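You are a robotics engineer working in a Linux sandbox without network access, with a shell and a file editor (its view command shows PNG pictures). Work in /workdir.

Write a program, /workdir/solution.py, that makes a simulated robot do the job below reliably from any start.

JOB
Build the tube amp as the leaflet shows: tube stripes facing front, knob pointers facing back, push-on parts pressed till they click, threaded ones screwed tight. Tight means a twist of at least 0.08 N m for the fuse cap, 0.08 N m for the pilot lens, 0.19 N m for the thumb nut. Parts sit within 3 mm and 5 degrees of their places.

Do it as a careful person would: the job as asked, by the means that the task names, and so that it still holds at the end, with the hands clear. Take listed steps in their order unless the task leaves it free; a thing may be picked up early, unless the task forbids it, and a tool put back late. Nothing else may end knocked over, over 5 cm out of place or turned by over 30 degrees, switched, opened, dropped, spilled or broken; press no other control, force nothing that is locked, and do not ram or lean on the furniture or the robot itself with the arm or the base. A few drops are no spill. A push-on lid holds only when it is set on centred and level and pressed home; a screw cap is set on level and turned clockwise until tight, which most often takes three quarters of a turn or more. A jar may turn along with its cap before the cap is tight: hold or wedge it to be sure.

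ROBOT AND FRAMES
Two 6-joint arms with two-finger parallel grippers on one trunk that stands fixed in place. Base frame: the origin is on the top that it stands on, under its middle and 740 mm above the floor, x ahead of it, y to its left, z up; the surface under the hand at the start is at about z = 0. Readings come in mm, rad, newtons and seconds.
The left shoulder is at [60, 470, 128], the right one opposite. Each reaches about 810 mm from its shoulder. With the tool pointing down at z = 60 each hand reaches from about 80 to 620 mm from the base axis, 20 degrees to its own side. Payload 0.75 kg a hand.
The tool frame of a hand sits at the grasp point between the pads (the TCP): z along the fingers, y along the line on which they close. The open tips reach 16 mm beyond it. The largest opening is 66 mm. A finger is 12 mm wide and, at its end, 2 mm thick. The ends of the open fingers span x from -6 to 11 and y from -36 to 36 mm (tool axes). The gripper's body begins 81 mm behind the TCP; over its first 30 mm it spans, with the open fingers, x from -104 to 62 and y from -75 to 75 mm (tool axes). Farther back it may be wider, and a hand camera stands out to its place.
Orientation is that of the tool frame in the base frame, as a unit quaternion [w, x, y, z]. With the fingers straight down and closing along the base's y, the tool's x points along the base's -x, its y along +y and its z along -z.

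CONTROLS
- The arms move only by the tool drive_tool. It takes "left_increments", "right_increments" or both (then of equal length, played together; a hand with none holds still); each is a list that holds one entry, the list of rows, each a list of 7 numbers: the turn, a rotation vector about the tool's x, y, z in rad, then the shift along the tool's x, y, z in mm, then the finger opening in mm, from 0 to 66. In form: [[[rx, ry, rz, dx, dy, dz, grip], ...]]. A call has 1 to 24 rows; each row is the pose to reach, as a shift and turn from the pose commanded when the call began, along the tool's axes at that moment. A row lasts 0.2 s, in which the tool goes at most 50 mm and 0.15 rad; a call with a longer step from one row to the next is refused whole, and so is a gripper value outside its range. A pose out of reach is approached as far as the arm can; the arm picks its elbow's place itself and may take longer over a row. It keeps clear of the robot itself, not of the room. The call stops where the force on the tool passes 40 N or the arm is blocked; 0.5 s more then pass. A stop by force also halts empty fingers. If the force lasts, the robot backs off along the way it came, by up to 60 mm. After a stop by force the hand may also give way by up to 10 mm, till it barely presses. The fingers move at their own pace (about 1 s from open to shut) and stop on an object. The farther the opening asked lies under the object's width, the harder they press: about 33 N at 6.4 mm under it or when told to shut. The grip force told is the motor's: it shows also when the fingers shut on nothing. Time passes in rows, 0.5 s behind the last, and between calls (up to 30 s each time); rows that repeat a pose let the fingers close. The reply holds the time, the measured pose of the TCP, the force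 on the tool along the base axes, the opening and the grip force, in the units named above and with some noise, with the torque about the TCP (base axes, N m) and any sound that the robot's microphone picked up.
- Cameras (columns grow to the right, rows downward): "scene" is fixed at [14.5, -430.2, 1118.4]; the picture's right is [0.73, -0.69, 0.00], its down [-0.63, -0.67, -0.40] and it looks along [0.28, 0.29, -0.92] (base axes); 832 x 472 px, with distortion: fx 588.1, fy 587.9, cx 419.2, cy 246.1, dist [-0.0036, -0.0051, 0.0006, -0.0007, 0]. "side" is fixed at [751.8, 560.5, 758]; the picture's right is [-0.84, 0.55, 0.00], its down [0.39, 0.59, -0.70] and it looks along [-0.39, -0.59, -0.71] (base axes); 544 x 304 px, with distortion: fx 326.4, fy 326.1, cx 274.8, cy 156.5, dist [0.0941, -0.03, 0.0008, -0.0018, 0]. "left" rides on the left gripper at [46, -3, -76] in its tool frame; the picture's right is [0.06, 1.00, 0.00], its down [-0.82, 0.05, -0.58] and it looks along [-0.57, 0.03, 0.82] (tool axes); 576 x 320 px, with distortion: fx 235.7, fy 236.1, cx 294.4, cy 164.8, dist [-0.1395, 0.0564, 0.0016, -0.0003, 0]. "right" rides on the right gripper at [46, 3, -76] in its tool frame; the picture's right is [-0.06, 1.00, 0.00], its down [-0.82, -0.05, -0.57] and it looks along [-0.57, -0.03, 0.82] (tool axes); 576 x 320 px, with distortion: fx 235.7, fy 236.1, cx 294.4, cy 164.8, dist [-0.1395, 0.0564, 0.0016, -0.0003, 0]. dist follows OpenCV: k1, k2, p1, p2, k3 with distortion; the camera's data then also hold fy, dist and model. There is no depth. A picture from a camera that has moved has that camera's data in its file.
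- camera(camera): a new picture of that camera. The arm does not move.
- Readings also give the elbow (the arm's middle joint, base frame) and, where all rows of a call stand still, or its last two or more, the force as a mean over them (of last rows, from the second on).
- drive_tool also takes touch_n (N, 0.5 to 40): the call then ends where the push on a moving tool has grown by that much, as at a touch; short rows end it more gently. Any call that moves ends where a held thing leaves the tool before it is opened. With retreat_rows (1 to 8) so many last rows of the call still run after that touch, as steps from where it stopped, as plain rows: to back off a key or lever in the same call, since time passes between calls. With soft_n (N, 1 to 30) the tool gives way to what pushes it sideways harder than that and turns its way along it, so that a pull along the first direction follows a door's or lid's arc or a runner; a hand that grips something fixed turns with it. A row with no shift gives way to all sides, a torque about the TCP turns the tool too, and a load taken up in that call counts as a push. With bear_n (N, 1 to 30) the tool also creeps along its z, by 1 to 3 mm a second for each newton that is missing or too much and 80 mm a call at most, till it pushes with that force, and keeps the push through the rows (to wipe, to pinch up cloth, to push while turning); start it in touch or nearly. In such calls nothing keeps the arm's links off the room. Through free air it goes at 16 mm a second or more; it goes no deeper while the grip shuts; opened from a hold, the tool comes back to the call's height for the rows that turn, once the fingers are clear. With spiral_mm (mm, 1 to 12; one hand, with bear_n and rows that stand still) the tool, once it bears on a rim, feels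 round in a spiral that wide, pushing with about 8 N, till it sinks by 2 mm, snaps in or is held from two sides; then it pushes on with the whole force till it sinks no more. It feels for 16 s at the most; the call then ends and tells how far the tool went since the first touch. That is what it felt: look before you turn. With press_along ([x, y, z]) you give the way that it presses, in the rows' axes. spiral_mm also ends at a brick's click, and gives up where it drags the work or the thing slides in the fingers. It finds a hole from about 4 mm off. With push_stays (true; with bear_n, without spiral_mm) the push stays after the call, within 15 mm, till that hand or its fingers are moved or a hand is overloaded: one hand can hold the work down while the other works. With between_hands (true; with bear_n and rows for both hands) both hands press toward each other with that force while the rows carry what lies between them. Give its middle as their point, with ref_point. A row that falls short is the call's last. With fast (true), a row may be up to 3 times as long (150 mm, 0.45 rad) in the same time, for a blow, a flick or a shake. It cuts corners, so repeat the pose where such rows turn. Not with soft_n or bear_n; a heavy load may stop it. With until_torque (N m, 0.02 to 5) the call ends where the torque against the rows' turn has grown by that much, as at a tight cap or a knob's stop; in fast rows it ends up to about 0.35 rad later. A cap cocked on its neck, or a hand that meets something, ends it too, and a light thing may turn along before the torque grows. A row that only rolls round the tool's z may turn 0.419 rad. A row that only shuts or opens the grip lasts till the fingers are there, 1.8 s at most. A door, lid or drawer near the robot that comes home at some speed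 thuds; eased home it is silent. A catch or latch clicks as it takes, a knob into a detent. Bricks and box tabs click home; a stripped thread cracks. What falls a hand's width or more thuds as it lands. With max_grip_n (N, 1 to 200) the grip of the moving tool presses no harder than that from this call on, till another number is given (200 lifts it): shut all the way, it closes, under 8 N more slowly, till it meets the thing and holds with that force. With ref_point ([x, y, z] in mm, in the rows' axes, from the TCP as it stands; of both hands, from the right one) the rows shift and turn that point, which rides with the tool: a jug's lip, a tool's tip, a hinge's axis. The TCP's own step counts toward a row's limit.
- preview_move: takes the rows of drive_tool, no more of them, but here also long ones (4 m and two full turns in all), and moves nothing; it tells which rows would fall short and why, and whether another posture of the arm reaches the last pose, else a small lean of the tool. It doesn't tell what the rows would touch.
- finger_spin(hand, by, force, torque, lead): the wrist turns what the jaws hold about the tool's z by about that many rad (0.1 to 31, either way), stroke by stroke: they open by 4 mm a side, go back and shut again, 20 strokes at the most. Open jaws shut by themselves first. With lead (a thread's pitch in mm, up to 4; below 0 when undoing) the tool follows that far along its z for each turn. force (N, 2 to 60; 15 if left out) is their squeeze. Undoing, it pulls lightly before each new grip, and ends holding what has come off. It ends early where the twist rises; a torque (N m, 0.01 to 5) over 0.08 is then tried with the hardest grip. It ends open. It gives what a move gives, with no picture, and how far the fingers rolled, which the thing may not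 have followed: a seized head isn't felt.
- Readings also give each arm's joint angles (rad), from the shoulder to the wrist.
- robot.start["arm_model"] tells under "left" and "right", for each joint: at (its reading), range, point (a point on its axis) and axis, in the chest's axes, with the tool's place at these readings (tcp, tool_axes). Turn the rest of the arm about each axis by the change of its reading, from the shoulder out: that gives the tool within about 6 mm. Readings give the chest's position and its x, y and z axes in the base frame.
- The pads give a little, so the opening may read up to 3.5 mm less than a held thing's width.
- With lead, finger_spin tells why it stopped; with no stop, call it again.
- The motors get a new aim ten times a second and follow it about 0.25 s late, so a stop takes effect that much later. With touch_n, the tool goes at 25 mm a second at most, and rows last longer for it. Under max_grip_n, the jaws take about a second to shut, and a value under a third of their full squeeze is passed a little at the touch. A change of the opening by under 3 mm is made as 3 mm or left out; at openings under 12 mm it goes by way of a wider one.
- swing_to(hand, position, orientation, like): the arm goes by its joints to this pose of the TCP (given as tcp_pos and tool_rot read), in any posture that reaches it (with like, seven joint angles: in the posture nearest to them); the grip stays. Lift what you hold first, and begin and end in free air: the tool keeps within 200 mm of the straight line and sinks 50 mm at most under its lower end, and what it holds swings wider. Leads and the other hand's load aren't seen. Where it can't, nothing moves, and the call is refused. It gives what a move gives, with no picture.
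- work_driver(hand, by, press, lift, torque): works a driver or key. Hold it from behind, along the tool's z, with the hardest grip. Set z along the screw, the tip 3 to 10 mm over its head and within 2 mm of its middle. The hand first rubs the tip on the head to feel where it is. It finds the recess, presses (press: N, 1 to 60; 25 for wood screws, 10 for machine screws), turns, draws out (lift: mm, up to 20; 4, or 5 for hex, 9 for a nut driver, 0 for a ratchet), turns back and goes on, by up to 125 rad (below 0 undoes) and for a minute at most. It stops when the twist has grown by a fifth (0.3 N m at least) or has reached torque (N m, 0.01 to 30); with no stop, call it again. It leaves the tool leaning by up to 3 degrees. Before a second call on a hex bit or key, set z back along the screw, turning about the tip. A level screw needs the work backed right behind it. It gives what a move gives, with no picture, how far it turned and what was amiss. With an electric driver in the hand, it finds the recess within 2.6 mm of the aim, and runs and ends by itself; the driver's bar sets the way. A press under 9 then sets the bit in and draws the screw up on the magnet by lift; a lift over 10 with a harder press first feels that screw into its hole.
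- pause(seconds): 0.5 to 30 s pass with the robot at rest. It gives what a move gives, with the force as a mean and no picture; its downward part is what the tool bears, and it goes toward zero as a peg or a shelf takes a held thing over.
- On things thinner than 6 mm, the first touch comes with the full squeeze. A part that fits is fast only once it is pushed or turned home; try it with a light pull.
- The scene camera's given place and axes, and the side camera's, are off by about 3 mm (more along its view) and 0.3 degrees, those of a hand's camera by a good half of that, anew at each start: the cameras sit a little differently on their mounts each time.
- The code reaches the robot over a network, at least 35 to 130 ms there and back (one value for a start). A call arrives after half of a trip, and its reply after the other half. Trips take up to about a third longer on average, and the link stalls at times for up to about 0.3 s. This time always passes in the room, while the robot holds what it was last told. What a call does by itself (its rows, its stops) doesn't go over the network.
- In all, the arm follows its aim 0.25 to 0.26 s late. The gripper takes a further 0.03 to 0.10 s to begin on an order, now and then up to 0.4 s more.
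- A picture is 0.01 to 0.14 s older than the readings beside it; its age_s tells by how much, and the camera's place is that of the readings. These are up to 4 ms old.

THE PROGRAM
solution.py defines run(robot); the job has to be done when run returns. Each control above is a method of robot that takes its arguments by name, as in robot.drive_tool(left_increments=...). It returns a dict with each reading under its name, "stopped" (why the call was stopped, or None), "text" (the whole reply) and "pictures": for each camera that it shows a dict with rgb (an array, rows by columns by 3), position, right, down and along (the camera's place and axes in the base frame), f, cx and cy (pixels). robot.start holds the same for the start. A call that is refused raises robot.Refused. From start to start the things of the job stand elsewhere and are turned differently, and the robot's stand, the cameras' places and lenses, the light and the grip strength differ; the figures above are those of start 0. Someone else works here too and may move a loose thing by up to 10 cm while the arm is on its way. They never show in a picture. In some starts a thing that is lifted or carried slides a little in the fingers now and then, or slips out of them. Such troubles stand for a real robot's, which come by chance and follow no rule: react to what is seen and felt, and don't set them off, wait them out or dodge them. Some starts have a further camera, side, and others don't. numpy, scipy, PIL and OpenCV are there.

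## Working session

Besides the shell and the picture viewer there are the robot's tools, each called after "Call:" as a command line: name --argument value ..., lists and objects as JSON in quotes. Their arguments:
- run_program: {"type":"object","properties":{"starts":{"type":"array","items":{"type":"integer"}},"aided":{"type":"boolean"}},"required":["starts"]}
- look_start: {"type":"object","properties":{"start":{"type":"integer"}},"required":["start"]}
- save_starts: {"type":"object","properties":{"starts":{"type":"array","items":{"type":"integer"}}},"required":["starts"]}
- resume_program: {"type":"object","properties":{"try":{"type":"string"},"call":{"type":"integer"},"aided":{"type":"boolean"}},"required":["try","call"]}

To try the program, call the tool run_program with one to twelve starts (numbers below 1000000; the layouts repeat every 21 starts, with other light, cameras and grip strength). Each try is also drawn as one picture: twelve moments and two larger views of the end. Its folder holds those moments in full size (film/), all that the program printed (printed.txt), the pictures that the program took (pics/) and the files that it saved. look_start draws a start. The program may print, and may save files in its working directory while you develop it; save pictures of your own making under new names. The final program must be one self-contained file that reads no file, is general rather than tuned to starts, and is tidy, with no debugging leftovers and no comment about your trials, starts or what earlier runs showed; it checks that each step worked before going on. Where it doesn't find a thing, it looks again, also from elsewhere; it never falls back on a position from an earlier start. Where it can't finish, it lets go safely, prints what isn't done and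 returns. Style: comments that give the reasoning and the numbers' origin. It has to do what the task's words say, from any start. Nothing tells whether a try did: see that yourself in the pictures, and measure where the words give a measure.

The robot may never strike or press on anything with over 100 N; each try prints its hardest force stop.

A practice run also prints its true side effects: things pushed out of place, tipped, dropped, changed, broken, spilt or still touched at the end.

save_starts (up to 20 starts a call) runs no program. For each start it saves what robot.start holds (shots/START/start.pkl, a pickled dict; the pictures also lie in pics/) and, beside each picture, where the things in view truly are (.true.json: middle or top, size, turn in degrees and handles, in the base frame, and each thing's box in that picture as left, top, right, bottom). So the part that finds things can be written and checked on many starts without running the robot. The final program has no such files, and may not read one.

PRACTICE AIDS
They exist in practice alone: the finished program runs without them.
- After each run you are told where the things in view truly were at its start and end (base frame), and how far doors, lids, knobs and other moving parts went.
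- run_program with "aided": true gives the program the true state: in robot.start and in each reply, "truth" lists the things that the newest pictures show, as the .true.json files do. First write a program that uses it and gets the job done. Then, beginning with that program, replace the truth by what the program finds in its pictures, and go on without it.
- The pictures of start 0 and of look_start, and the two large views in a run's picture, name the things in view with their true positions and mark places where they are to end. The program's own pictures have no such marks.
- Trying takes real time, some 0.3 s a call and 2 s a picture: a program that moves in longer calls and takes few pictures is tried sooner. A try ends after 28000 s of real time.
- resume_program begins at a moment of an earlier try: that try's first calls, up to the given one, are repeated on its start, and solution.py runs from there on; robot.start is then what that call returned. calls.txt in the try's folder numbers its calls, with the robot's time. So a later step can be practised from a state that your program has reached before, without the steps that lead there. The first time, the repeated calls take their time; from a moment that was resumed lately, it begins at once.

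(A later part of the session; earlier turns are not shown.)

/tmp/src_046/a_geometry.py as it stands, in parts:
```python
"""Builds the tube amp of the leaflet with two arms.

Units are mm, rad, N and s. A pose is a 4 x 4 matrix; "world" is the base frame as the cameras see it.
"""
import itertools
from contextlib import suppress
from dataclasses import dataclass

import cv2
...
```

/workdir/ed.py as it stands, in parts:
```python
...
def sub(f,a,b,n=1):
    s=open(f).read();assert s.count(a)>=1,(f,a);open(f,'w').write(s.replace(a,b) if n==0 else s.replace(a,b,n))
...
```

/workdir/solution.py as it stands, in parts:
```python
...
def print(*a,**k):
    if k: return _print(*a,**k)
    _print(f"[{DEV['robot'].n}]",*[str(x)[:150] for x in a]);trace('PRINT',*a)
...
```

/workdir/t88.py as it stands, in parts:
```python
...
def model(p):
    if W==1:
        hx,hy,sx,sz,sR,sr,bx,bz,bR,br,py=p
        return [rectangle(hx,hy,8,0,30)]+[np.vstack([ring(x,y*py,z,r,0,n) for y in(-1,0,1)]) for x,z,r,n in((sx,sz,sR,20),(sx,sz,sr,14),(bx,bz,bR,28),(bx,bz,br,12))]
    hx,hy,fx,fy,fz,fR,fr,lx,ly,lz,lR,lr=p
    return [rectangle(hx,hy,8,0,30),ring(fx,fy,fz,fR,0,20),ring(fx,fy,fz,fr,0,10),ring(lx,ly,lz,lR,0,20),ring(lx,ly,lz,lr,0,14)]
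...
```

```bash
cd /workdir && cat src/e_things.py; cat build.py
```

```text
# ------------------------------------------------------------------------------------------------
# Things: finding them in pictures and keeping track of them
# ------------------------------------------------------------------------------------------------

MODEL_ERROR = spread(0.3, 0.15)  # edges are never quite where a model has them
SIZE_ERROR = 0.015  # blur makes dark things look smaller and light ones larger, and so misleads on their distance
FAINT_MARK, CLEAR_MARK = 0.35, 0.6  # seen from in front a mark scores 0.65 to 0.8; seen from the side it scores less and misleads


def grid(xs, ys, step):
    """Rows and columns of points on the table."""
    return np.stack(np.meshgrid(np.arange(xs[0], xs[1] + 1e-6, step), np.arange(ys[0], ys[1] + 1e-6, step), [0.0]), -1)[:, :, 0]


class Thing:
    """Something rigid, with its pose and the covariance of that pose's twist."""

    def __init__(self, shape, body, frame=None, doubt=None):
        self.shape, self.body, self.frame, self.doubt = shape, body, frame, doubt

    def solids(self):
        return [] if self.frame is None else [solid.moved(self.frame) for solid in self.body]

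    def refine(self, view, solids, view_doubt=None):
        """A Kalman update from one picture. Gives the share of the thing's marks that were hit, or None if it isn't in view."""
        lever = carried(place_of(self.frame) - view.eye)
        outer = lever @ (view.doubt if view_doubt is None else view_doubt) @ lever.T + MODEL_ERROR
        sight = np.r_[0, 0, 0, place_of(self.frame) - view.eye]
        outer += np.outer(sight, sight) * SIZE_ERROR ** 2
        prior = 2 * (self.doubt + outer)
        found = fit(view, self.shape, self.frame, prior, solids)
        if found is not None and found.share >= 0.5:
            twist, noise = found.alone(self.frame, prior)
            gain = self.doubt @ inv(self.doubt + noise + outer)
            self.frame, self.doubt = nudged(self.frame, gain @ twist), (np.eye(6) - gain) @ self.doubt
        return found and found.share


class Stand(Thing):
    """The chassis, a board or the leaflet: it stands flat on the table and may slide when it is pushed."""

    def covers(self, points):
        """Whether these points lie over or under its body."""
        return self.solids()[0].distance(points * [1, 1, 0] + BOARD_TOP / 2 * Z) < 0

    def search(self, views, xs, ys, yaws=(0, 360)):
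        """Tries every place and turn within these bounds, then the best ones more finely."""
        def best(places, yaws, blur):
            results = []
            for yaw in yaws:
                scores = evidence(views, self.shape, pose(places) @ turn(Z, yaw), np.ones((len(views), len(places))), blur)
                results.append((scores.max(), yaw, places[scores.argmax()]))
            return sorted(results, key=lambda result: -result[0])

        rough, near = best(grid(xs, ys, 8).reshape(-1, 3), rad(np.arange(*yaws, 4)), 2.0), grid((-8, 8), (-8, 8), 2).reshape(-1, 3)
        score, yaw, place = max((best(place + near, yaw + rad(np.arange(-3, 3.1)), 1.0)[0] for _, yaw, place in rough[:8]),
                                key=lambda result: result[0])
        self.frame, self.doubt = pose(place) @ turn(Z, yaw), spread((0.02, 0.02, 1.5), (6, 6, 0.1))
        return score


@dataclass(eq=False)
class Kind:
    name: str
    count: int
    board: int  # on which of the two it is laid out
    core: float  # the height of a point deep in the part ...
    paint: str  # ... that shows this paint from every side
    sections: tuple  # its bulk as cylinders: z from, z to, radius
    rests: tuple  # the angles of its axis from the vertical at which it can lie
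    grips: tuple  # where along it the fingers may take it
    width: float  # between the fingers
    clutter: float = 0.96  # the most that rings, shadows and glints score as this part in close pictures
    twin: str = ""  # what it may be taken for from afar

    def __post_init__(self):
        self.shape = SHAPES[self.name]
        self.round = isinstance(self.shape, Turned)
        self.body = [cylinder(0, 0, (low, high), radius) for low, high, radius in self.sections] if self.round else [GUARD_BODY]
        self.height = self.sections[-1][1]
        self.marked = self.round and self.shape.mark is not None
        self.size = max(self.core, self.height - self.core, self.sections[-1][2])
        # Spheres that fill it: rows of x, y, z and radius.
        if self.round:
            rows = []
            for low, high, radius in self.sections:
                small = min(radius, (high - low) / 2)
                around = np.unique((ring(0, 0, 0, radius - small, count=8)[:, :2]).round(3), axis=0)
                rows += [(*at, z, small) for z in np.linspace(low + small, high - small, int((high - low - 1) / small)) for at in around]
            self.spheres = np.array(rows)
        else:
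            self.spheres = np.array([(x, y, 4, 4) for x in np.linspace(-114, 114, 20) for y in (-19, 0, 19)])
        # The tool's poses on it, by grip and by spin about its axis. A grip is a place on the part, a lean of the
        # hand about the line on which the fingers close, and a depth between the fingers.
        places = [h * Z for h in self.grips] if self.round else [(x, 0, 4) for x in self.grips]
        ways = list(itertools.product(places, range(-150, 151, 15)))
        if self.round and self.height < 40:  # where a small part stands on its head, the tips must stay off the table
            ways += itertools.product([(self.height - 11) * Z], range(135, 226, 15))
        grips = np.array([pose(place) @ turn(Y, rad(lean)) @ HAND_DOWN @ shift(-PAD, 0, -depth) for place, lean in ways for depth in (5, 10)])
        self.opening, self.spins = self.width + 10, 36 if self.round else 2
        hand = hand_spheres(self.opening)
        grips = grips[clearance(self.body, apply(grips, hand[:, :3]), hand[:, 3]) > 2.5]
        self.grasps = self.spun(np.arange(self.spins)) @ grips[:, None]

    def spun(self, steps):
        return turn(Z, steps * 2 * np.pi / self.spins)

    def flipped(self, frames):
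        """These poses with the part's ends swapped."""
        return frames @ shift(z=self.height) @ turn(X, np.pi)

    def fits_among(self, solids, frames, slack):
        """Whether a part in these poses is clear of the solids."""
        return clearance(solids, apply(frames, self.spheres[:, :3]), self.spheres[:, 3]) > -slack

    def rest_height(self, pitch):
        """How high the core is when the part rests on a flat top at this angle."""
        return max((self.core - z) * np.cos(pitch) + radius * np.sin(pitch) for low, high, radius in self.sections for z in (low, high))


# In the order of the search: what is told apart most easily comes first and then stands in the way of mistakes.
ANY_WAY = (0, 60, 90, 120, 150, 180)
LEANING = (0, 70, 90, 110)  # a long part that has toppled may lean on a ring with either end
KINDS = {kind.name: kind for kind in (
    Kind("shield", 3, 0, 31, "red", ((0, 62, 14.8),), (0, 90, 180), (50, 40, 30), 28.6),
    Kind("capacitor", 2, 0, 38, "blue", ((0, 76, 13.6),), (0, 90, 180), (64, 52, 38), 27.2),
    Kind("thumb nut", 2, 1, 9, "brass", ((0, 4, 7), (4, 14, 12.8)), (0, 90, 180), (9, 11), 25.6),
    Kind("guard", 1, 1, 8, "grey", ((0, 8, 118),), (0,), (-50, -25, 0, 25, 50), 46),
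    Kind("rectifier", 1, 0, 56, "dark", ((0, 14, 9), (14, 34, 16), (34, 85, 14.4)), LEANING, (62, 52, 44), 28.8, twin="power tube"),
    Kind("power tube", 2, 0, 60, "dark", ((0, 14, 9), (14, 34, 16), (34, 93, 14.4)), LEANING, (70, 58, 44), 28.8, twin="rectifier"),
    Kind("small tube", 3, 0, 46, "grey", ((0, 7, 6), (7, 55, 10.5)), LEANING, (38, 30), 21),
    Kind("knob", 3, 1, 11, "grey", ((0, 18, 11.5),), (0, 95, 180), (9, 12), 21.4, clutter=1.2),
    Kind("pilot lens", 1, 1, 15, "green", ((0, 7, 6), (7, 18, 11.7), (18, 24.6, 5)), ANY_WAY, (12.5,), 23.4, 0.88, "fuse cap"),
    Kind("fuse cap", 1, 1, 28, "grey", ((0, 21.3, 3), (21.3, 35, 12.1)), ANY_WAY[1:], (28,), 24.2, twin="pilot lens"),
)}


class Part(Thing):
    def __init__(self, kind, frame):
        super().__init__(kind.shape, kind.body, frame, spread(4, 2))
        self.kind = kind
        self.sure = False  # whether close pictures have shown that it is of this kind ...
        self.checked = False  # ... and, since the last trouble, where it is
        self.hold = None  # its pose in the tool's frame while it is held
        self.seat = None  # where it has been set in on the chassis
        self.origin = None  # the seat or place that it was last taken from

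    @property
    def core(self):
        return place_of(self.frame) + self.kind.core * axis_of(self.frame)

    @property
    def oriented(self):
        """Whether its turn about its axis is known, as far as that matters."""
        return not self.kind.marked or isinstance(self.shape, Marked)

    @property
    def load(self):
        """Its spheres in the axes of the tool that holds it."""
        return np.c_[apply(self.hold, self.kind.spheres[:, :3]), self.kind.spheres[:, 3]]

    def refine(self, view, solids, view_doubt=None):
        """Only the mark tells how a round part is turned about its axis; without it the fit drifts round by degrees."""
        before, share = self.frame, super().refine(view, solids, view_doubt)
        if isinstance(self.shape, Marked) and not self.shape.shows(apply(inv(before), [view.eye])[0]):
            self.frame = self.frame @ turn(Z, -yaw_of(inv(before) @ self.frame))
        return share

    def taken_for(self, kind):
        """A part of another kind in its place."""
        return Part(kind, self.frame @ shift(z=self.kind.core - kind.core))

    def straighten(self):
        """What stands or lies nearly straight does so exactly: the table tells that better than the pictures."""
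        axis = axis_of(self.frame)
        for rest in (Z, -Z, unit(axis * [1, 1, 0])):
            if angle_between(axis, rest) < rad(4):
                self.frame = aligned(self.frame @ shift(z=self.kind.core), rest) @ shift(z=-self.kind.core)

    def move(self, frame):
        turned = np.kron(np.eye(2), frame[:3, :3] @ self.frame[:3, :3].T)
        self.frame, self.doubt = frame, turned @ self.doubt @ turned.T

    def loosen(self, degrees, mm, frame=None):
        """Allows for a turn and a shift that no picture has shown yet: about the core, or along the axes of a frame."""
        frame = pose(self.core) if frame is None else frame
        lever = carried(place_of(self.frame - frame)) @ np.kron(np.eye(2), frame[:3, :3])
        self.doubt = self.doubt + lever @ spread(degrees, mm) @ lever.T

    def find_mark(self, views, solids):
        """Turns the pose about the part's axis till the stripe or pointer meets the pictures'. Gives how well it does, up to 1."""
        shape = self.kind.shape
        frames = self.frame @ turn(Z, rad(np.arange(0, 360, 2)))
        total, count = 0, 0.3
        for view in views:
            uv, across = view.normals(shape.mark, inv(frames) @ view.frame)
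            seen = shape.facing_mark(apply(inv(frames), [view.eye])[:, 0]) > 0.3
            seen &= view.sees(apply(frames, shape.mark[:, :3]), solids).all(1)
            # Both of its edges must be there, for one alone may be a highlight's.
            total += seen * view.agreement(view.slopes(0.8), uv, across, shape.mark[:, 6]).reshape(len(frames), 2, -1).mean(2).min(1)
            count += seen
        best = np.argmax(total / count)
        if (total / count)[best] > FAINT_MARK:
            self.frame, self.shape = frames[best], Marked(shape)
            self.doubt[:3, :3] += np.outer(axis_of(self.frame), axis_of(self.frame)) * rad(3) ** 2
        return (total / count)[best]

    def match(self, views, solids):
        """Fits the part and its mark to close views. Gives the share of its edges that are hit, and how clearly the mark shows."""
        self.shape = self.kind.shape
        share = np.median([self.refine(view, solids) or 0 for view in views])
        mark = self.find_mark(views, solids) if self.kind.marked else 1
        if isinstance(self.shape, Marked):
            for view in views:
                self.refine(view, solids)
        return share, mark


@dataclass(eq=False)
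class Seat:
    """Where a part is to go: a socket of the chassis, a ring of a board, or just a place on the table."""
    kind: Kind
    stand: Stand
    spot: np.ndarray  # the part's pose in the stand's frame once it is home
    rims: tuple = ()  # how high above home it is where it has to get past an edge, from the top down
    play: float = 0.0  # how high it stays till it is pressed or screwed home
    threaded: bool = False
    part: Part = None
    fast: bool = False

    @property
    def depth(self):
        return max(self.rims, default=0)

    @property
    def sleeve(self):
        """Whether the part goes over another one, as a shield does over its tube."""
        return len(self.rims) > 1

    @property
    def filled(self):
        return self.part is not None and self.part.seat is self

    @property
    def frame(self):
        return self.spot if self.stand is None else self.stand.frame @ self.spot

    def holds(self, frames):
        """Whether a part in these poses stands in it, if only loosely or on its head."""
        frames = np.where(frames[..., 2:3, 2:3] > 0, frames, self.kind.flipped(frames))
        x, y, z = np.moveaxis(place_of(inv(self.frame) @ frames), -1, 0)
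        return (np.hypot(x, y) < 6) & (z > -6) & (z < self.depth + 4) & (axis_of(frames)[..., 2] > 0.85)


def chassis_seats(chassis):
    """The leaflet's steps 2 to 9, in its order. Heights are those of the part's lower end: at home, and at each edge that it must get past."""
    rows = [("fuse cap", [FUSE_AT], 57.7, [FUSE_TOP], 4, True),
            ("pilot lens", [LENS_AT], 59, [LENS_TOP], 4, True),
            ("knob", KNOBS_AT, 59, [SHAFT_TOP], 1, False),
            ("small tube", SMALL_AT, 58.5, [SMALL_TOP], 1, False),
            ("shield", SMALL_AT, 56, [110, SMALL_TOP], 2, False),
            ("capacitor", CLAMPS_AT, 56, [CLAMP_TOP], 1, False),
            ("power tube", OCTALS_AT[:2], 57, [OCTAL_TOP], 1, False),
            ("rectifier", OCTALS_AT[2:], 57, [OCTAL_TOP], 1, False),
            ("guard", [(0, 0)], POST_TOP, [STUD_TOP], 0, False),
            ("thumb nut", POSTS_AT, 168, [STUD_TOP], 4, True)]
    return [Seat(KINDS[name], chassis, shift(*at, home), tuple(np.subtract(rims, home)), play, threaded)
            for name, places, home, rims, play, threaded in rows for at in places]


def evidence(views, shape, frames, weights, blur):
    """The likeness over all views. A view counts by its weight; what few views show counts less."""
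    total, count = np.zeros(len(frames)), np.full(len(frames), 0.3)
    for view, weight in zip(views, weights):
        some = weight > 0
        if some.any():
            score, share = likeness(view, shape, frames[some], blur)
            total[some] += weight[some] * share * score
            count[some] += weight[some] * share
    return total / count


def view_weights(views, points, solids):
    """How much each view tells about each point: nothing if it is hidden or far, and less from beyond 300 mm."""
    big, weights = [solid for solid in solids if solid.half.min() > 12], []
    for view in views:
        weight = np.minimum(300 / norm(points - view.eye, axis=-1), 1) ** 2
        weight[weight < 0.45] = 0
        weight[weight > 0] *= view.sees(points[weight > 0], big)
        weights.append(weight)
    return np.array(weights)


def promising(kind, views, cores, weights):
    """How promising each place for a core is: all views should show its paint there, among edges of every direction."""
    total = 0
    for view, weight in zip(views, weights):
        slopes, scale = view.slopes(1.3).astype(np.float32), min(0.5 * kind.size, 12) * view.focal[0] / 300
        xx, xy, yy = (cv2.GaussianBlur(slopes[..., i] * slopes[..., j], (0, 0), scale) for i, j in ((0, 0), (0, 1), (1, 1)))
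        corner = np.sqrt(np.maximum(xx + yy - (kind.size < 30) * np.hypot(xx - yy, 2 * xy), 0))  # a long part's edges are parallel
        painted = cv2.GaussianBlur((view.paints >> PAINTS.index(kind.paint) & 1).astype(np.float32), (0, 0), 2)
        total = total + weight * view.lookup(corner * (0.15 + painted ** 2), view.project(cores))
    return total / (weights.sum(0) + 0.5)


def seek(kind, views, places, weights, solids, sockets, guesses, random):
    """Seeks parts of a kind that rest on a grid of places or near one of the guessed poses. They are clear of the solids,
    or stand in one of the sockets. The weights are those of view_weights for the places. Gives scores and poses, the best first."""
    to_origin = shift(z=-kind.core)
    heights = np.array([kind.rest_height(pitch) for pitch in rad(kind.rests)])
    starts = [(frame @ inv(to_origin), view_weights(views, apply(frame, [kind.core * Z]), solids)[:, 0]) for frame in guesses]
    for pitch, height, promise in zip(rad(kind.rests), heights, promising(kind, views, places + heights[:, None, None, None] * Z, weights[:, None])):
        cores = places + height * Z
        promise[promise > 0] *= clearance(solids, cores[promise > 0][:, None], 0) > 3
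        promise *= promise >= 0.6 * cv2.dilate(promise, np.ones((9, 9)))  # so that one bold thing can't take all tries
        best = np.unravel_index(np.argsort(-promise, None)[:min(int(6000 / kind.size), np.count_nonzero(promise))], promise.shape)
        turns = 1 if kind.round and np.sin(pitch) < 0.01 else int(kind.size)
        frames = (pose(cores[best][:, None]) @ turn(Z, np.arange(turns) * 2 * np.pi / turns) @ turn(Y, pitch)).reshape(-1, 4, 4)
        tried = np.repeat(weights[:, best[0], best[1]], turns, 1)
        scores = evidence(views, kind.shape, frames @ to_origin, tried, 2.0)
        left = kind.fits_among(solids, frames @ to_origin, 6 if kind.round else 30)
        for _ in range(4 + 3 * kind.count):
            if left.any():
                i = np.flatnonzero(left)[scores[left].argmax()]
                starts.append((frames[i], tried[:, i]))
                left &= (norm(place_of(frames) - place_of(frames[i]), axis=1) > 12) | (axis_of(frames) @ axis_of(frames[i]) < 0)
    if not starts:
        return []

    # Each start climbs by random steps that get smaller.
    frames, weights = (np.array(column) for column in zip(*starts))
    for step, blur in ((2.0, 2.0), (2.0, 2.0), (1.5, 2.0), (1.5, 1.3), (1.0, 1.3), (0.7, 1.0), (0.4, 1.0)):
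        twists = random.normal(0, step * np.r_[np.array([0.7, 0.7, 1]) / kind.size, 1, 1, 0.7], (len(frames), 40, 6))
        # Along its length a long part looks much the same, the guard even from stripe to stripe.
        twists[:, 20:, 3:] += frames[:, None, :3, 2 * kind.round] * random.normal(0, step * kind.size / 12, (len(frames), 20, 1))
        twists[:, 0] = 0
        tried = nudged(frames[:, None], twists)
        scores = evidence(views, kind.shape, tried.reshape(-1, 4, 4) @ to_origin, np.repeat(weights.T, 40, 1), blur).reshape(-1, 40)
        scores -= ~np.any([kind.fits_among(solids, tried @ to_origin, 4)] + [seat.holds(tried @ to_origin) for seat in sockets], 0)
        frames, scores = tried[np.arange(len(frames)), scores.argmax(1)], scores.max(1)
    return [(scores[i], frames[i] @ to_origin) for i in np.argsort(-scores)]


import sys,glob,re
def core():
    return '\n\n\n'.join(open(f).read().strip('\n') for f in sorted(glob.glob('/workdir/src/*.py')))+'\n'
if __name__=='__main__':
    s=core()
    open('/workdir/core.py','w').write(s)
    for extra in sys.argv[1:]: s+='\n'+open(extra).read()
    open('/workdir/solution.py','w').write(s.rstrip()+'\n')
    compile(s,'solution.py','exec'); print(len(s.splitlines()),'lines')
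```

```bash
cd /workdir && cat > /tmp/e.py <<'EOF'
import sys; sys.path.insert(0,'/workdir')
from ed import *
sub('src/a_geometry.py','''"""Builds the tube amp of the leaflet with two arms.

''','''"""Builds the tube amp of the leaflet with two arms.

The chassis, the boards and the parts are found by fitting edge models to the pictures. The hands truly lie
millimetres and degrees from their readings, so each picture that shows the chassis also corrects that arm's model.
Each part is then taken, set down and taken anew if it lies the wrong way, aimed by the hand's camera, and pressed till
it clicks or turned till the twist stops the hand. After any trouble the robot looks again and repeats the step.

''')
EOF
python3 /tmp/e.py && python3 build.py && (python3 -m pyflakes solution.py 2>&1 | head); time timeout 500 python3 fake.py 119 2>&1 | tail -8; python3 build.py; md5sum solution.py; grep -n -i -E "trial|start [0-9]|debug|open\(|pickle|truth" solution.py | head; awk 'length>150' solution.py | wc -l
```

```text
2405 lines
python3.13: No module named pyflakes
119
   145s calls 874 rows 7326 pics 232
2405 lines
d72cadce259c3b75c50d806867d1cb0d  solution.py
0
real	2m28.045s
user	2m25.739s
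sys	0m0.381s
```

```bash
cd /workdir && rm -rf /tmp/src_049 && cp -r src /tmp/src_049 && cp solution.py /tmp/solution_049.py && python3 - <<'EOF'
# unused names / undefined names check without pyflakes
import ast,builtins,re
s=open('solution.py').read();t=ast.parse(s)
defs=[n.name for n in ast.walk(t) if isinstance(n,(ast.FunctionDef,ast.ClassDef))]
tops=[x.id for n in t.body if isinstance(n,ast.Assign) for tg in n.targets for x in ast.walk(tg) if isinstance(x,ast.Name)]
for d in set(defs+tops):
    if len(re.findall(r'\b'+d+r'\b',s))<2 and not d.startswith('__'): print('unused',d)
import symtable
g=set(dir(builtins))|set(defs)|set(tops)|{'itertools','suppress','dataclass','cv2','np','block_diag','Rotation'}
def walk(tb):
    for sy in tb.get_symbols():
        if sy.is_global() and sy.is_referenced() and sy.get_name() not in g: print('undefined',tb.get_name(),sy.get_name())
    for c in tb.get_children(): walk(c)
walk(symtable.symtable(s,'s','exec'))
EOF
```

```text
unused run
undefined top x
undefined top y
undefined top z
undefined top at
undefined top a
undefined top side
undefined top r
undefined top edges
undefined top paint
undefined top radius
undefined top kind
```

Call:
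run_program --starts '[237,238,239,240,241,242,243,244]' --aided false

```text
start 237: the program ran to its end; ended at 2826 s after 1238 calls; force stops 0; side effects: none; picture: runs/049_start237/film.png
truly, at the start (base frame, mm): amp chassis middle [325.0, -75.0, 90.0], turned -90.0 degrees; tube guard middle [340.0, -455.0, 24.0], turned 0.0 degrees; small tube middle [244.0, 307.0, 38.0], turned -90.0 degrees; tube shield middle [416.0, 342.0, 23.0], turned 180.0 degrees; small tube middle [244.0, 245.0, 38.0], turned -90.0 degrees; tube shield middle [390.0, 125.0, 15.0], turned -90.0 degrees; small tube middle [244.0, 183.0, 38.0], turned -90.0 degrees; tube shield middle [421.0, 212.0, 23.0], turned 82.0 degrees; power tube middle [308.0, 245.0, 56.0], turned -65.0 degrees; power tube middle [308.0, 183.0, 56.0], turned -125.0 degrees; rectifier tube middle [308.0, 307.0, 52.0], turned -75.0 degrees; filter capacitor middle [470.0, 169.0, 22.0], turned 29.0 degrees; filter capacitor middle [455.0, 270.0, 22.0], turned 17.0 degrees; amp knob middle [245.0, -327.0, 17.0], turned -140.0 degrees; amp knob middle [305.0, -327.0, 17.0], turned -60.0 degrees; amp knob middle [365.0, -327.0, 17.0], turned -20.0 degrees
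truly, at the end (base frame, mm): amp chassis middle [325.0, -75.0, 90.0], turned -90.0 degrees; tube guard middle [326.0, -75.0, 164.0], turned -90.0 degrees; small tube middle [265.0, -63.0, 86.0], turned 167.0 degrees; tube shield middle [265.0, -17.0, 87.0], turned -156.0 degrees; small tube middle [265.0, 29.0, 86.0], turned 31.0 degrees; tube shield middle [265.0, -63.0, 87.0], turned -134.0 degrees; small tube middle [265.0, -17.0, 86.0], turned 113.0 degrees; tube shield middle [265.0, 29.0, 87.0], turned -139.0 degrees; power tube middle [325.0, -75.0, 103.0], turned -90.0 degrees; power tube middle [325.0, -17.0, 103.0], turned -90.0 degrees; rectifier tube middle [325.0, -133.0, 99.0], turned -90.0 degrees; filter capacitor middle [399.0, -104.0, 94.0], turned -52.0 degrees; filter capacitor middle [399.0, -46.0, 94.0], turned 106.0 degrees; amp knob middle [253.0, -187.0, 68.0], turned -91.0 degrees; amp knob middle [253.0, -109.0, 68.0], turned -90.0 degrees; amp knob middle [253.0, -148.0, 68.0], turned -91.0 degrees
Trouble: a thumb nut is not where it seemed to be.
The amp is built.

start 238: the program ran to its end; ended at 3134 s after 1459 calls; force stops 0; side effects: none; picture: runs/049_start238/film.png
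truly, at the start (base frame, mm): amp chassis middle [341.0, -55.0, 90.0], turned 179.0 degrees; tube guard middle [340.0, -455.0, 24.0], turned 0.0 degrees; small tube middle [230.0, 309.0, 38.0], turned -90.0 degrees; tube shield middle [424.0, 266.0, 23.0], turned -159.0 degrees; small tube middle [229.0, 247.0, 38.0], turned -90.0 degrees; tube shield middle [376.0, 227.0, 23.0], turned 26.0 degrees; small tube middle [229.0, 185.0, 38.0], turned -90.0 degrees; tube shield middle [368.0, 163.0, 23.0], turned 45.0 degrees; power tube middle [293.0, 246.0, 56.0], turned -65.0 degrees; power tube middle [293.0, 184.0, 56.0], turned -125.0 degrees; rectifier tube middle [294.0, 308.0, 52.0], turned -75.0 degrees; filter capacitor middle [437.0, 170.0, 22.0], turned 64.0 degrees; filter capacitor middle [421.0, 214.0, 46.0], turned -90.0 degrees; amp knob middle [258.0, -329.0, 17.0], turned -21.0 degrees; amp knob middle [305.0, -327.0, 17.0], turned -60.0 degrees; amp knob middle [365.0, -327.0, 17.0], turned -20.0 degrees
truly, at the end (base frame, mm): amp chassis middle [340.0, -55.0, 90.0], turned 179.0 degrees; tube guard middle [340.0, -55.0, 164.0], turned -1.0 degrees; small tube middle [400.0, 4.0, 86.0], turned 39.0 degrees; tube shield middle [446.0, 3.0, 87.0], turned -24.0 degrees; small tube middle [354.0, 5.0, 86.0], turned 152.0 degrees; tube shield middle [354.0, 5.0, 87.0], turned 160.0 degrees; small tube middle [446.0, 3.0, 86.0], turned -114.0 degrees; tube shield middle [400.0, 4.0, 87.0], turned 82.0 degrees; power tube middle [398.0, -56.0, 103.0], turned 179.0 degrees; power tube middle [340.0, -55.0, 103.0], turned 179.0 degrees; rectifier tube middle [282.0, -54.0, 99.0], turned 178.0 degrees; filter capacitor middle [368.0, -129.0, 94.0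], turned 82.0 degrees; filter capacitor middle [310.0, -128.0, 94.0], turned -15.0 degrees; amp knob middle [269.0, 18.0, 68.0], turned 177.0 degrees; amp knob middle [308.0, 18.0, 68.0], turned 179.0 degrees; amp knob middle [230.0, 19.0, 68.0], turned 178.0 degrees
Trouble: the fuse cap does not show under the hand.
Trouble: a fuse cap is not where it seemed to be.
The amp is built.

start 239: the program ran to its end; ended at 4811 s after 1829 calls; force stops 0; side effects: none; picture: runs/049_start239/film.png
truly, at the start (base frame, mm): amp chassis middle [307.0, -80.0, 90.0], turned -84.0 degrees; tube guard middle [351.0, -466.0, 24.0], turned 2.0 degrees; small tube middle [244.0, 307.0, 38.0], turned -90.0 degrees; tube shield middle [440.0, 323.0, 23.0], turned -79.0 degrees; small tube middle [244.0, 245.0, 38.0], turned -90.0 degrees; tube shield middle [379.0, 288.0, 23.0], turned -47.0 degrees; small tube middle [244.0, 183.0, 38.0], turned -90.0 degrees; tube shield middle [426.0, 161.0, 23.0], turned 75.0 degrees; power tube middle [308.0, 245.0, 56.0], turned -65.0 degrees; power tube middle [308.0, 183.0, 56.0], turned -125.0 degrees; rectifier tube middle [308.0, 307.0, 52.0], turned -75.0 degrees; filter capacitor middle [494.0, 151.0, 14.0], turned 9.0 degrees; filter capacitor middle [457.0, 236.0, 22.0], turned -95.0 degrees; amp knob middle [251.0, -342.0, 17.0], turned -138.0 degrees; amp knob middle [311.0, -339.0, 17.0], turned -58.0 degrees; amp knob middle [371.0, -337.0, 17.0], turned -18.0 degrees
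truly, at the end (base frame, mm): amp chassis middle [307.0, -80.0, 90.0], turned -84.0 degrees; tube guard middle [354.0, -462.0, 24.0], turned 4.0 degrees; small tube middle [244.0, 307.0, 38.0], turned -90.0 degrees; tube shield middle [440.0, 323.0, 23.0], turned -79.0 degrees; small tube middle [244.0, 245.0, 38.0], turned -90.0 degrees; tube shield middle [379.0, 288.0, 23.0], turned -47.0 degrees; small tube middle [244.0, 183.0, 38.0], turned -90.0 degrees; tube shield middle [426.0, 161.0, 23.0], turned 75.0 degrees; power tube middle [308.0, 245.0, 56.0], turned -65.0 degrees; power tube middle [308.0, 183.0, 56.0], turned -125.0 degrees; rectifier tube middle [308.0, 307.0, 52.0], turned -75.0 degrees; filter capacitor middle [494.0, 151.0, 14.0], turned 9.0 degrees; filter capacitor middle [457.0, 236.0, 22.0], turned -95.0 degrees; amp knob middle [251.0, -341.0, 17.0], turned -136.0 degrees; amp knob middle [311.0, -337.0, 17.0], turned -56.0 degrees; amp knob middle [370.0, -333.0, 17.0], turned -16.0 degrees
Trouble: a pilot lens is not where it seemed to be.
Trouble: a pilot lens is not where it seemed to be.
Trouble: no pilot lens is to be seen.
Trouble: a pilot lens is not where it seemed to be.
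Trouble: a pilot lens is not where it seemed to be.
Trouble: no pilot lens is to be seen.
Trouble: no pilot lens is to be seen.
Trouble: a pilot lens is not where it seemed to be.
Trouble: no pilot lens is to be seen.
Trouble: a pilot lens is not where it seemed to be.
Trouble: no pilot lens is to be seen.
Trouble: no pilot lens is to be seen.
Stopped: the pilot lens can't be fitted.
Not done: pilot lens, knob, knob, knob, small tube, small tube, small tube, shield, shield, shield, capacitor, capacitor, power tube, power tube, rectifier, guard, thumb nut, thumb nut

start 240: the program ran to its end; ended at 2892 s after 1315 calls; force stops 0; side effects: none; picture: runs/049_start240/film.png
truly, at the start (base frame, mm): amp chassis middle [320.0, -44.0, 90.0], turned -169.0 degrees; tube guard middle [340.0, -455.0, 24.0], turned 0.0 degrees; small tube middle [231.0, 309.0, 38.0], turned -87.0 degrees; tube shield middle [376.0, 325.0, 23.0], turned 129.0 degrees; small tube middle [234.0, 247.0, 38.0], turned -87.0 degrees; tube shield middle [359.0, 199.0, 23.0], turned 9.0 degrees; small tube middle [237.0, 185.0, 38.0], turned -87.0 degrees; tube shield middle [436.0, 165.0, 23.0], turned -96.0 degrees; power tube middle [298.0, 250.0, 56.0], turned -62.0 degrees; power tube middle [301.0, 188.0, 56.0], turned -122.0 degrees; rectifier tube middle [294.0, 312.0, 52.0], turned -72.0 degrees; filter capacitor middle [438.0, 341.0, 22.0], turned 146.0 degrees; filter capacitor middle [429.0, 272.0, 22.0], turned 82.0 degrees; amp knob middle [250.0, -318.0, 17.0], turned -69.0 degrees; amp knob middle [305.0, -327.0, 17.0], turned -60.0 degrees; amp knob middle [365.0, -327.0, 17.0], turned -20.0 degrees
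truly, at the end (base frame, mm): amp chassis middle [319.0, -44.0, 90.0], turned -169.0 degrees; tube guard middle [318.0, -44.0, 164.0], turned -169.0 degrees; small tube middle [410.0, 35.0, 86.0], turned -145.0 degrees; tube shield middle [365.0, 26.0, 87.0], turned 98.0 degrees; small tube middle [320.0, 17.0, 86.0], turned -167.0 degrees; tube shield middle [320.0, 17.0, 87.0], turned 124.0 degrees; small tube middle [365.0, 26.0, 86.0], turned 167.0 degrees; tube shield middle [410.0, 35.0, 87.0], turned 118.0 degrees; power tube middle [319.0, -44.0, 103.0], turned -170.0 degrees; power tube middle [376.0, -33.0, 103.0], turned -170.0 degrees; rectifier tube middle [263.0, -55.0, 99.0], turned -169.0 degrees; filter capacitor middle [362.0, -111.0, 94.0], turned 131.0 degrees; filter capacitor middle [305.0, -122.0, 94.0], turned 49.0 degrees; amp knob middle [272.0, 20.0, 68.0], turned -169.0 degrees; amp knob middle [234.0, 12.0, 68.0], turned -169.0 degrees; amp knob middle [196.0, 5.0, 68.0], turned -170.0 degrees
The amp is built.

start 241: the program ran to its end; ended at 2735 s after 1260 calls; force stops 0; side effects: none; picture: runs/049_start241/film.png
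truly, at the start (base frame, mm): amp chassis middle [295.0, -51.0, 90.0], turned 9.0 degrees; tube guard middle [340.0, -455.0, 24.0], turned 0.0 degrees; small tube middle [244.0, 307.0, 38.0], turned -90.0 degrees; tube shield middle [372.0, 307.0, 39.0], turned -90.0 degrees; small tube middle [244.0, 245.0, 38.0], turned -90.0 degrees; tube shield middle [481.0, 441.0, 15.0], turned 72.0 degrees; small tube middle [244.0, 183.0, 38.0], turned -90.0 degrees; tube shield middle [418.0, 157.0, 23.0], turned 164.0 degrees; power tube middle [308.0, 245.0, 56.0], turned -65.0 degrees; power tube middle [308.0, 183.0, 56.0], turned -125.0 degrees; rectifier tube middle [308.0, 307.0, 52.0], turned -75.0 degrees; filter capacitor middle [355.0, 236.0, 22.0], turned 166.0 degrees; filter capacitor middle [522.0, 114.0, 14.0], turned 145.0 degrees; amp knob middle [305.0, -327.0, 17.0], turned -60.0 degrees; amp knob middle [365.0, -327.0, 17.0], turned -20.0 degrees; fuse cap middle [412.0, -265.0, 12.0], turned 83.0 degrees
truly, at the end (base frame, mm): amp chassis middle [295.0, -51.0, 90.0], turned 9.0 degrees; tube guard middle [294.0, -50.0, 164.0], turned -171.0 degrees; small tube middle [201.0, -125.0, 86.0], turned -123.0 degrees; tube shield middle [292.0, -112.0, 87.0], turned 88.0 degrees; small tube middle [292.0, -112.0, 86.0], turned -170.0 degrees; tube shield middle [201.0, -125.0, 87.0], turned -171.0 degrees; small tube middle [247.0, -119.0, 86.0], turned 98.0 degrees; tube shield middle [247.0, -119.0, 87.0], turned -68.0 degrees; power tube middle [238.0, -59.0, 103.0], turned 9.0 degrees; power tube middle [295.0, -51.0, 103.0], turned 9.0 degrees; rectifier tube middle [353.0, -42.0, 99.0], turned 8.0 degrees; filter capacitor middle [256.0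, 18.0, 94.0], turned 142.0 degrees; filter capacitor middle [313.0, 27.0, 94.0], turned -152.0 degrees; amp knob middle [378.0, -111.0, 68.0], turned 8.0 degrees; amp knob middle [339.0, -117.0, 68.0], turned 8.0 degrees; amp knob middle [417.0, -105.0, 68.0], turned 8.0 degrees
The amp is built.

start 242: the program ran to its end; ended at 3167 s after 1477 calls; force stops 0; side effects: none; picture: runs/049_start242/film.png
truly, at the start (base frame, mm): amp chassis middle [313.0, -23.0, 90.0], turned -179.0 degrees; tube guard middle [341.0, -462.0, 24.0], turned 2.0 degrees; small tube middle [240.0, 314.0, 38.0], turned -92.0 degrees; tube shield middle [452.0, 339.0, 23.0], turned -82.0 degrees; small tube middle [237.0, 252.0, 38.0], turned -92.0 degrees; tube shield middle [395.0, 337.0, 23.0], turned 166.0 degrees; small tube middle [235.0, 191.0, 38.0], turned -92.0 degrees; tube shield middle [382.0, 236.0, 23.0], turned 91.0 degrees; power tube middle [301.0, 250.0, 56.0], turned -67.0 degrees; power tube middle [299.0, 188.0, 56.0], turned -127.0 degrees; rectifier tube middle [304.0, 312.0, 52.0], turned -77.0 degrees; filter capacitor middle [442.0, 165.0, 22.0], turned 81.0 degrees; filter capacitor middle [441.0, 255.0, 22.0], turned 150.0 degrees; amp knob middle [241.0, -337.0, 17.0], turned -138.0 degrees; amp knob middle [301.0, -335.0, 17.0], turned -58.0 degrees; amp knob middle [361.0, -333.0, 17.0], turned -18.0 degrees
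truly, at the end (base frame, mm): amp chassis middle [313.0, -23.0, 90.0], turned -178.0 degrees; tube guard middle [313.0, -23.0, 164.0], turned 2.0 degrees; small tube middle [324.0, 37.0, 86.0], turned -51.0 degrees; tube shield middle [370.0, 38.0, 87.0], turned 75.0 degrees; small tube middle [416.0, 40.0, 86.0], turned 91.0 degrees; tube shield middle [324.0, 37.0, 87.0], turned 163.0 degrees; small tube middle [370.0, 38.0, 86.0], turned -67.0 degrees; tube shield middle [416.0, 40.0, 87.0], turned 89.0 degrees; power tube middle [313.0, -23.0, 103.0], turned -179.0 degrees; power tube middle [371.0, -22.0, 103.0], turned 179.0 degrees; rectifier tube middle [255.0, -25.0, 99.0], turned -178.0 degrees; filter capacitor middle [344.0, -96.0, 94.0], turned 176.0 degrees; filter capacitor middle [286.0, -98.0, 94.0], turned 80.0 degrees; amp knob middle [199.0, 46.0, 68.0], turned -179.0 degrees; amp knob middle [238.0, 47.0, 68.0], turned -178.0 degrees; amp knob middle [277.0, 48.0, 68.0], turned -178.0 degrees
Trouble: the pilot lens does not come to its place.
Trouble: a pilot lens is not where it seemed to be.
The amp is built.

start 243: the program ran to its end; ended at 3874 s after 1827 calls; force stops 4, the hardest at 46 N; side effects: none; picture: runs/049_start243/film.png
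truly, at the start (base frame, mm): amp chassis middle [355.0, -6.0, 90.0], turned 6.0 degrees; tube guard middle [346.0, -469.0, 24.0], turned 5.0 degrees; small tube middle [231.0, 308.0, 38.0], turned -87.0 degrees; tube shield middle [408.0, 285.0, 23.0], turned -143.0 degrees; small tube middle [234.0, 246.0, 38.0], turned -87.0 degrees; tube shield middle [353.0, 303.0, 23.0], turned -32.0 degrees; small tube middle [237.0, 184.0, 38.0], turned -87.0 degrees; tube shield middle [364.0, 190.0, 39.0], turned -87.0 degrees; power tube middle [298.0, 249.0, 56.0], turned -62.0 degrees; power tube middle [301.0, 187.0, 56.0], turned -122.0 degrees; rectifier tube middle [295.0, 311.0, 52.0], turned -72.0 degrees; filter capacitor middle [413.0, 351.0, 22.0], turned -105.0 degrees; filter capacitor middle [433.0, 186.0, 22.0], turned -91.0 degrees; amp knob middle [254.0, -344.0, 17.0], turned -167.0 degrees; amp knob middle [301.0, -344.0, 17.0], turned -55.0 degrees; amp knob middle [361.0, -339.0, 17.0], turned -15.0 degrees
truly, at the end (base frame, mm): amp chassis middle [355.0, -6.0, 90.0], turned 6.0 degrees; tube guard middle [355.0, -6.0, 164.0], turned -174.0 degrees; small tube middle [258.0, -76.0, 86.0], turned -80.0 degrees; tube shield middle [349.0, -67.0, 87.0], turned 138.0 degrees; small tube middle [304.0, -72.0, 86.0], turned 148.0 degrees; tube shield middle [304.0, -72.0, 87.0], turned 141.0 degrees; small tube middle [349.0, -67.0, 86.0], turned -168.0 degrees; tube shield middle [258.0, -76.0, 87.0], turned -72.0 degrees; power tube middle [355.0, -6.0, 103.0], turned 5.0 degrees; power tube middle [298.0, -12.0, 103.0], turned 5.0 degrees; rectifier tube middle [413.0, -1.0, 99.0], turned 5.0 degrees; filter capacitor middle [377.0, 70.0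, 94.0], turned 101.0 degrees; filter capacitor middle [319.0, 64.0, 94.0], turned 70.0 degrees; amp knob middle [474.0, -67.0, 68.0], turned 6.0 degrees; amp knob middle [396.0, -75.0, 68.0], turned 6.0 degrees; amp knob middle [435.0, -71.0, 68.0], turned 4.0 degrees
Trouble: a small tube is not where it seemed to be.
Trouble: a shield is not where it seemed to be.
Trouble: a rectifier is not where it seemed to be.
Trouble: a shield is not where it seemed to be.
Trouble: a capacitor is not where it seemed to be.
Trouble: the left arm was stopped: stopped in row 5 (left hand): the force on the tool passed its limit at 43 N (the readings are from after the stop); the commanded pose is now the measured one.
Trouble: a power tube is not where it seemed to be.
Trouble: the power tube faces the wrong way.
The amp is built.

start 244: the program ran to its end; ended at 2526 s after 991 calls; force stops 0; side effects: none; picture: runs/049_start244/film.png
truly, at the start (base frame, mm): amp chassis middle [325.0, -75.0, 90.0], turned -90.0 degrees; tube guard middle [340.0, -455.0, 24.0], turned 0.0 degrees; small tube middle [244.0, 307.0, 38.0], turned -90.0 degrees; tube shield middle [388.0, 326.0, 23.0], turned 80.0 degrees; small tube middle [244.0, 245.0, 38.0], turned -90.0 degrees; tube shield middle [372.0, 245.0, 39.0], turned -90.0 degrees; small tube middle [244.0, 183.0, 38.0], turned -90.0 degrees; tube shield middle [380.0, 139.0, 22.0], turned -123.0 degrees; power tube middle [308.0, 245.0, 56.0], turned -65.0 degrees; power tube middle [308.0, 183.0, 56.0], turned -125.0 degrees; rectifier tube middle [308.0, 307.0, 52.0], turned -75.0 degrees; filter capacitor middle [459.0, 283.0, 22.0], turned -77.0 degrees; filter capacitor middle [460.0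, 150.0, 22.0], turned -18.0 degrees; amp knob middle [245.0, -327.0, 17.0], turned -140.0 degrees; amp knob middle [305.0, -327.0, 17.0], turned -60.0 degrees; amp knob middle [355.0, -338.0, 17.0], turned 104.0 degrees
truly, at the end (base frame, mm): amp chassis middle [325.0, -75.0, 90.0], turned -90.0 degrees; tube guard middle [340.0, -455.0, 24.0], turned 0.0 degrees; small tube middle [265.0, 29.0, 86.0], turned -118.0 degrees; tube shield middle [265.0, -17.0, 87.0], turned -161.0 degrees; small tube middle [265.0, -17.0, 86.0], turned -176.0 degrees; tube shield middle [265.0, 29.0, 87.0], turned -4.0 degrees; small tube middle [265.0, -63.0, 86.0], turned -157.0 degrees; tube shield middle [400.0, 124.0, 15.0], turned -90.0 degrees; power tube middle [307.0, 247.0, 56.0], turned -65.0 degrees; power tube middle [306.0, 185.0, 56.0], turned -125.0 degrees; rectifier tube middle [307.0, 309.0, 52.0], turned -75.0 degrees; filter capacitor middle [458.0, 285.0, 22.0], turned -77.0 degrees; filter capacitor middle [458.0, 151.0, 22.0], turned -18.0 degrees; amp knob middle [253.0, -187.0, 68.0], turned -91.0 degrees; amp knob middle [253.0, -148.0, 68.0], turned -90.0 degrees; amp knob middle [253.0, -109.0, 68.0], turned -89.0 degrees
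Trouble: the knob faces the wrong way.
Trouble: the shield has levered another part out.
Trouble: the shield does not come to its place.
Trouble: the fingers find no room at the shield.
Trouble: the fingers find no room at the shield.
Trouble: the fingers find no room at the shield.
Trouble: the fingers find no room at the shield.
Trouble: the fingers find no room at the shield.
Trouble: the fingers find no room at the shield.
Trouble: the fingers find no room at the shield.
Trouble: the fingers find no room at the shield.
Trouble: the fingers find no room at the shield.
Trouble: the fingers find no room at the shield.
Trouble: the fingers find no room at the shield.
Stopped: the shield can't be fitted.
Not done: shield, capacitor, capacitor, power tube, power tube, rectifier, guard, thumb nut, thumb nut
```

```bash
cd /workdir && ls runs/049_start239 && ls runs/049_start239/pics | wc -l && ls runs/049_start239/pics | head -20 && wc -l runs/049_start239/calls.txt && head -30 runs/049_start239/calls.txt | cut -c1-200; df -h /workdir | tail -1
```

```text
calls.txt
film
film.png
pics
printed.txt
solution.py
1310
000_left.json
000_left.png
000_right.json
000_right.png
000_scene.json
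000_scene.png
000_side.json
000_side.png
004_scene.json
004_scene.png
008_left.json
008_left.png
014_left.json
014_left.png
018_left.json
018_left.png
023_left.json
023_left.png
026_left.json
026_left.png
1829 runs/049_start239/calls.txt
1 4.2 s drive_tool
2 8.8 s drive_tool
3 8.8 s camera
4 20.6 s drive_tool
5 22.3 s drive_tool
6 22.4 s camera
7 27.9 s drive_tool
8 32.5 s drive_tool
9 35.2 s drive_tool
10 35.3 s camera
11 40.2 s drive_tool
12 42.4 s drive_tool
13 42.4 s camera
14 47.3 s drive_tool
15 51.8 s drive_tool
16 54.2 s drive_tool
17 54.2 s camera
18 58.8 s drive_tool
19 58.8 s camera
20 61.5 s drive_tool
21 61.6 s camera
22 66.3 s drive_tool
23 66.4 s camera
24 69.7 s drive_tool
25 69.7 s camera
26 73.5 s drive_tool
27 73.5 s camera
28 78.3 s drive_tool
29 82.9 s drive_tool
30 86.0 s drive_tool
/dev/vda        252G  8.1G   74G  10% /
```

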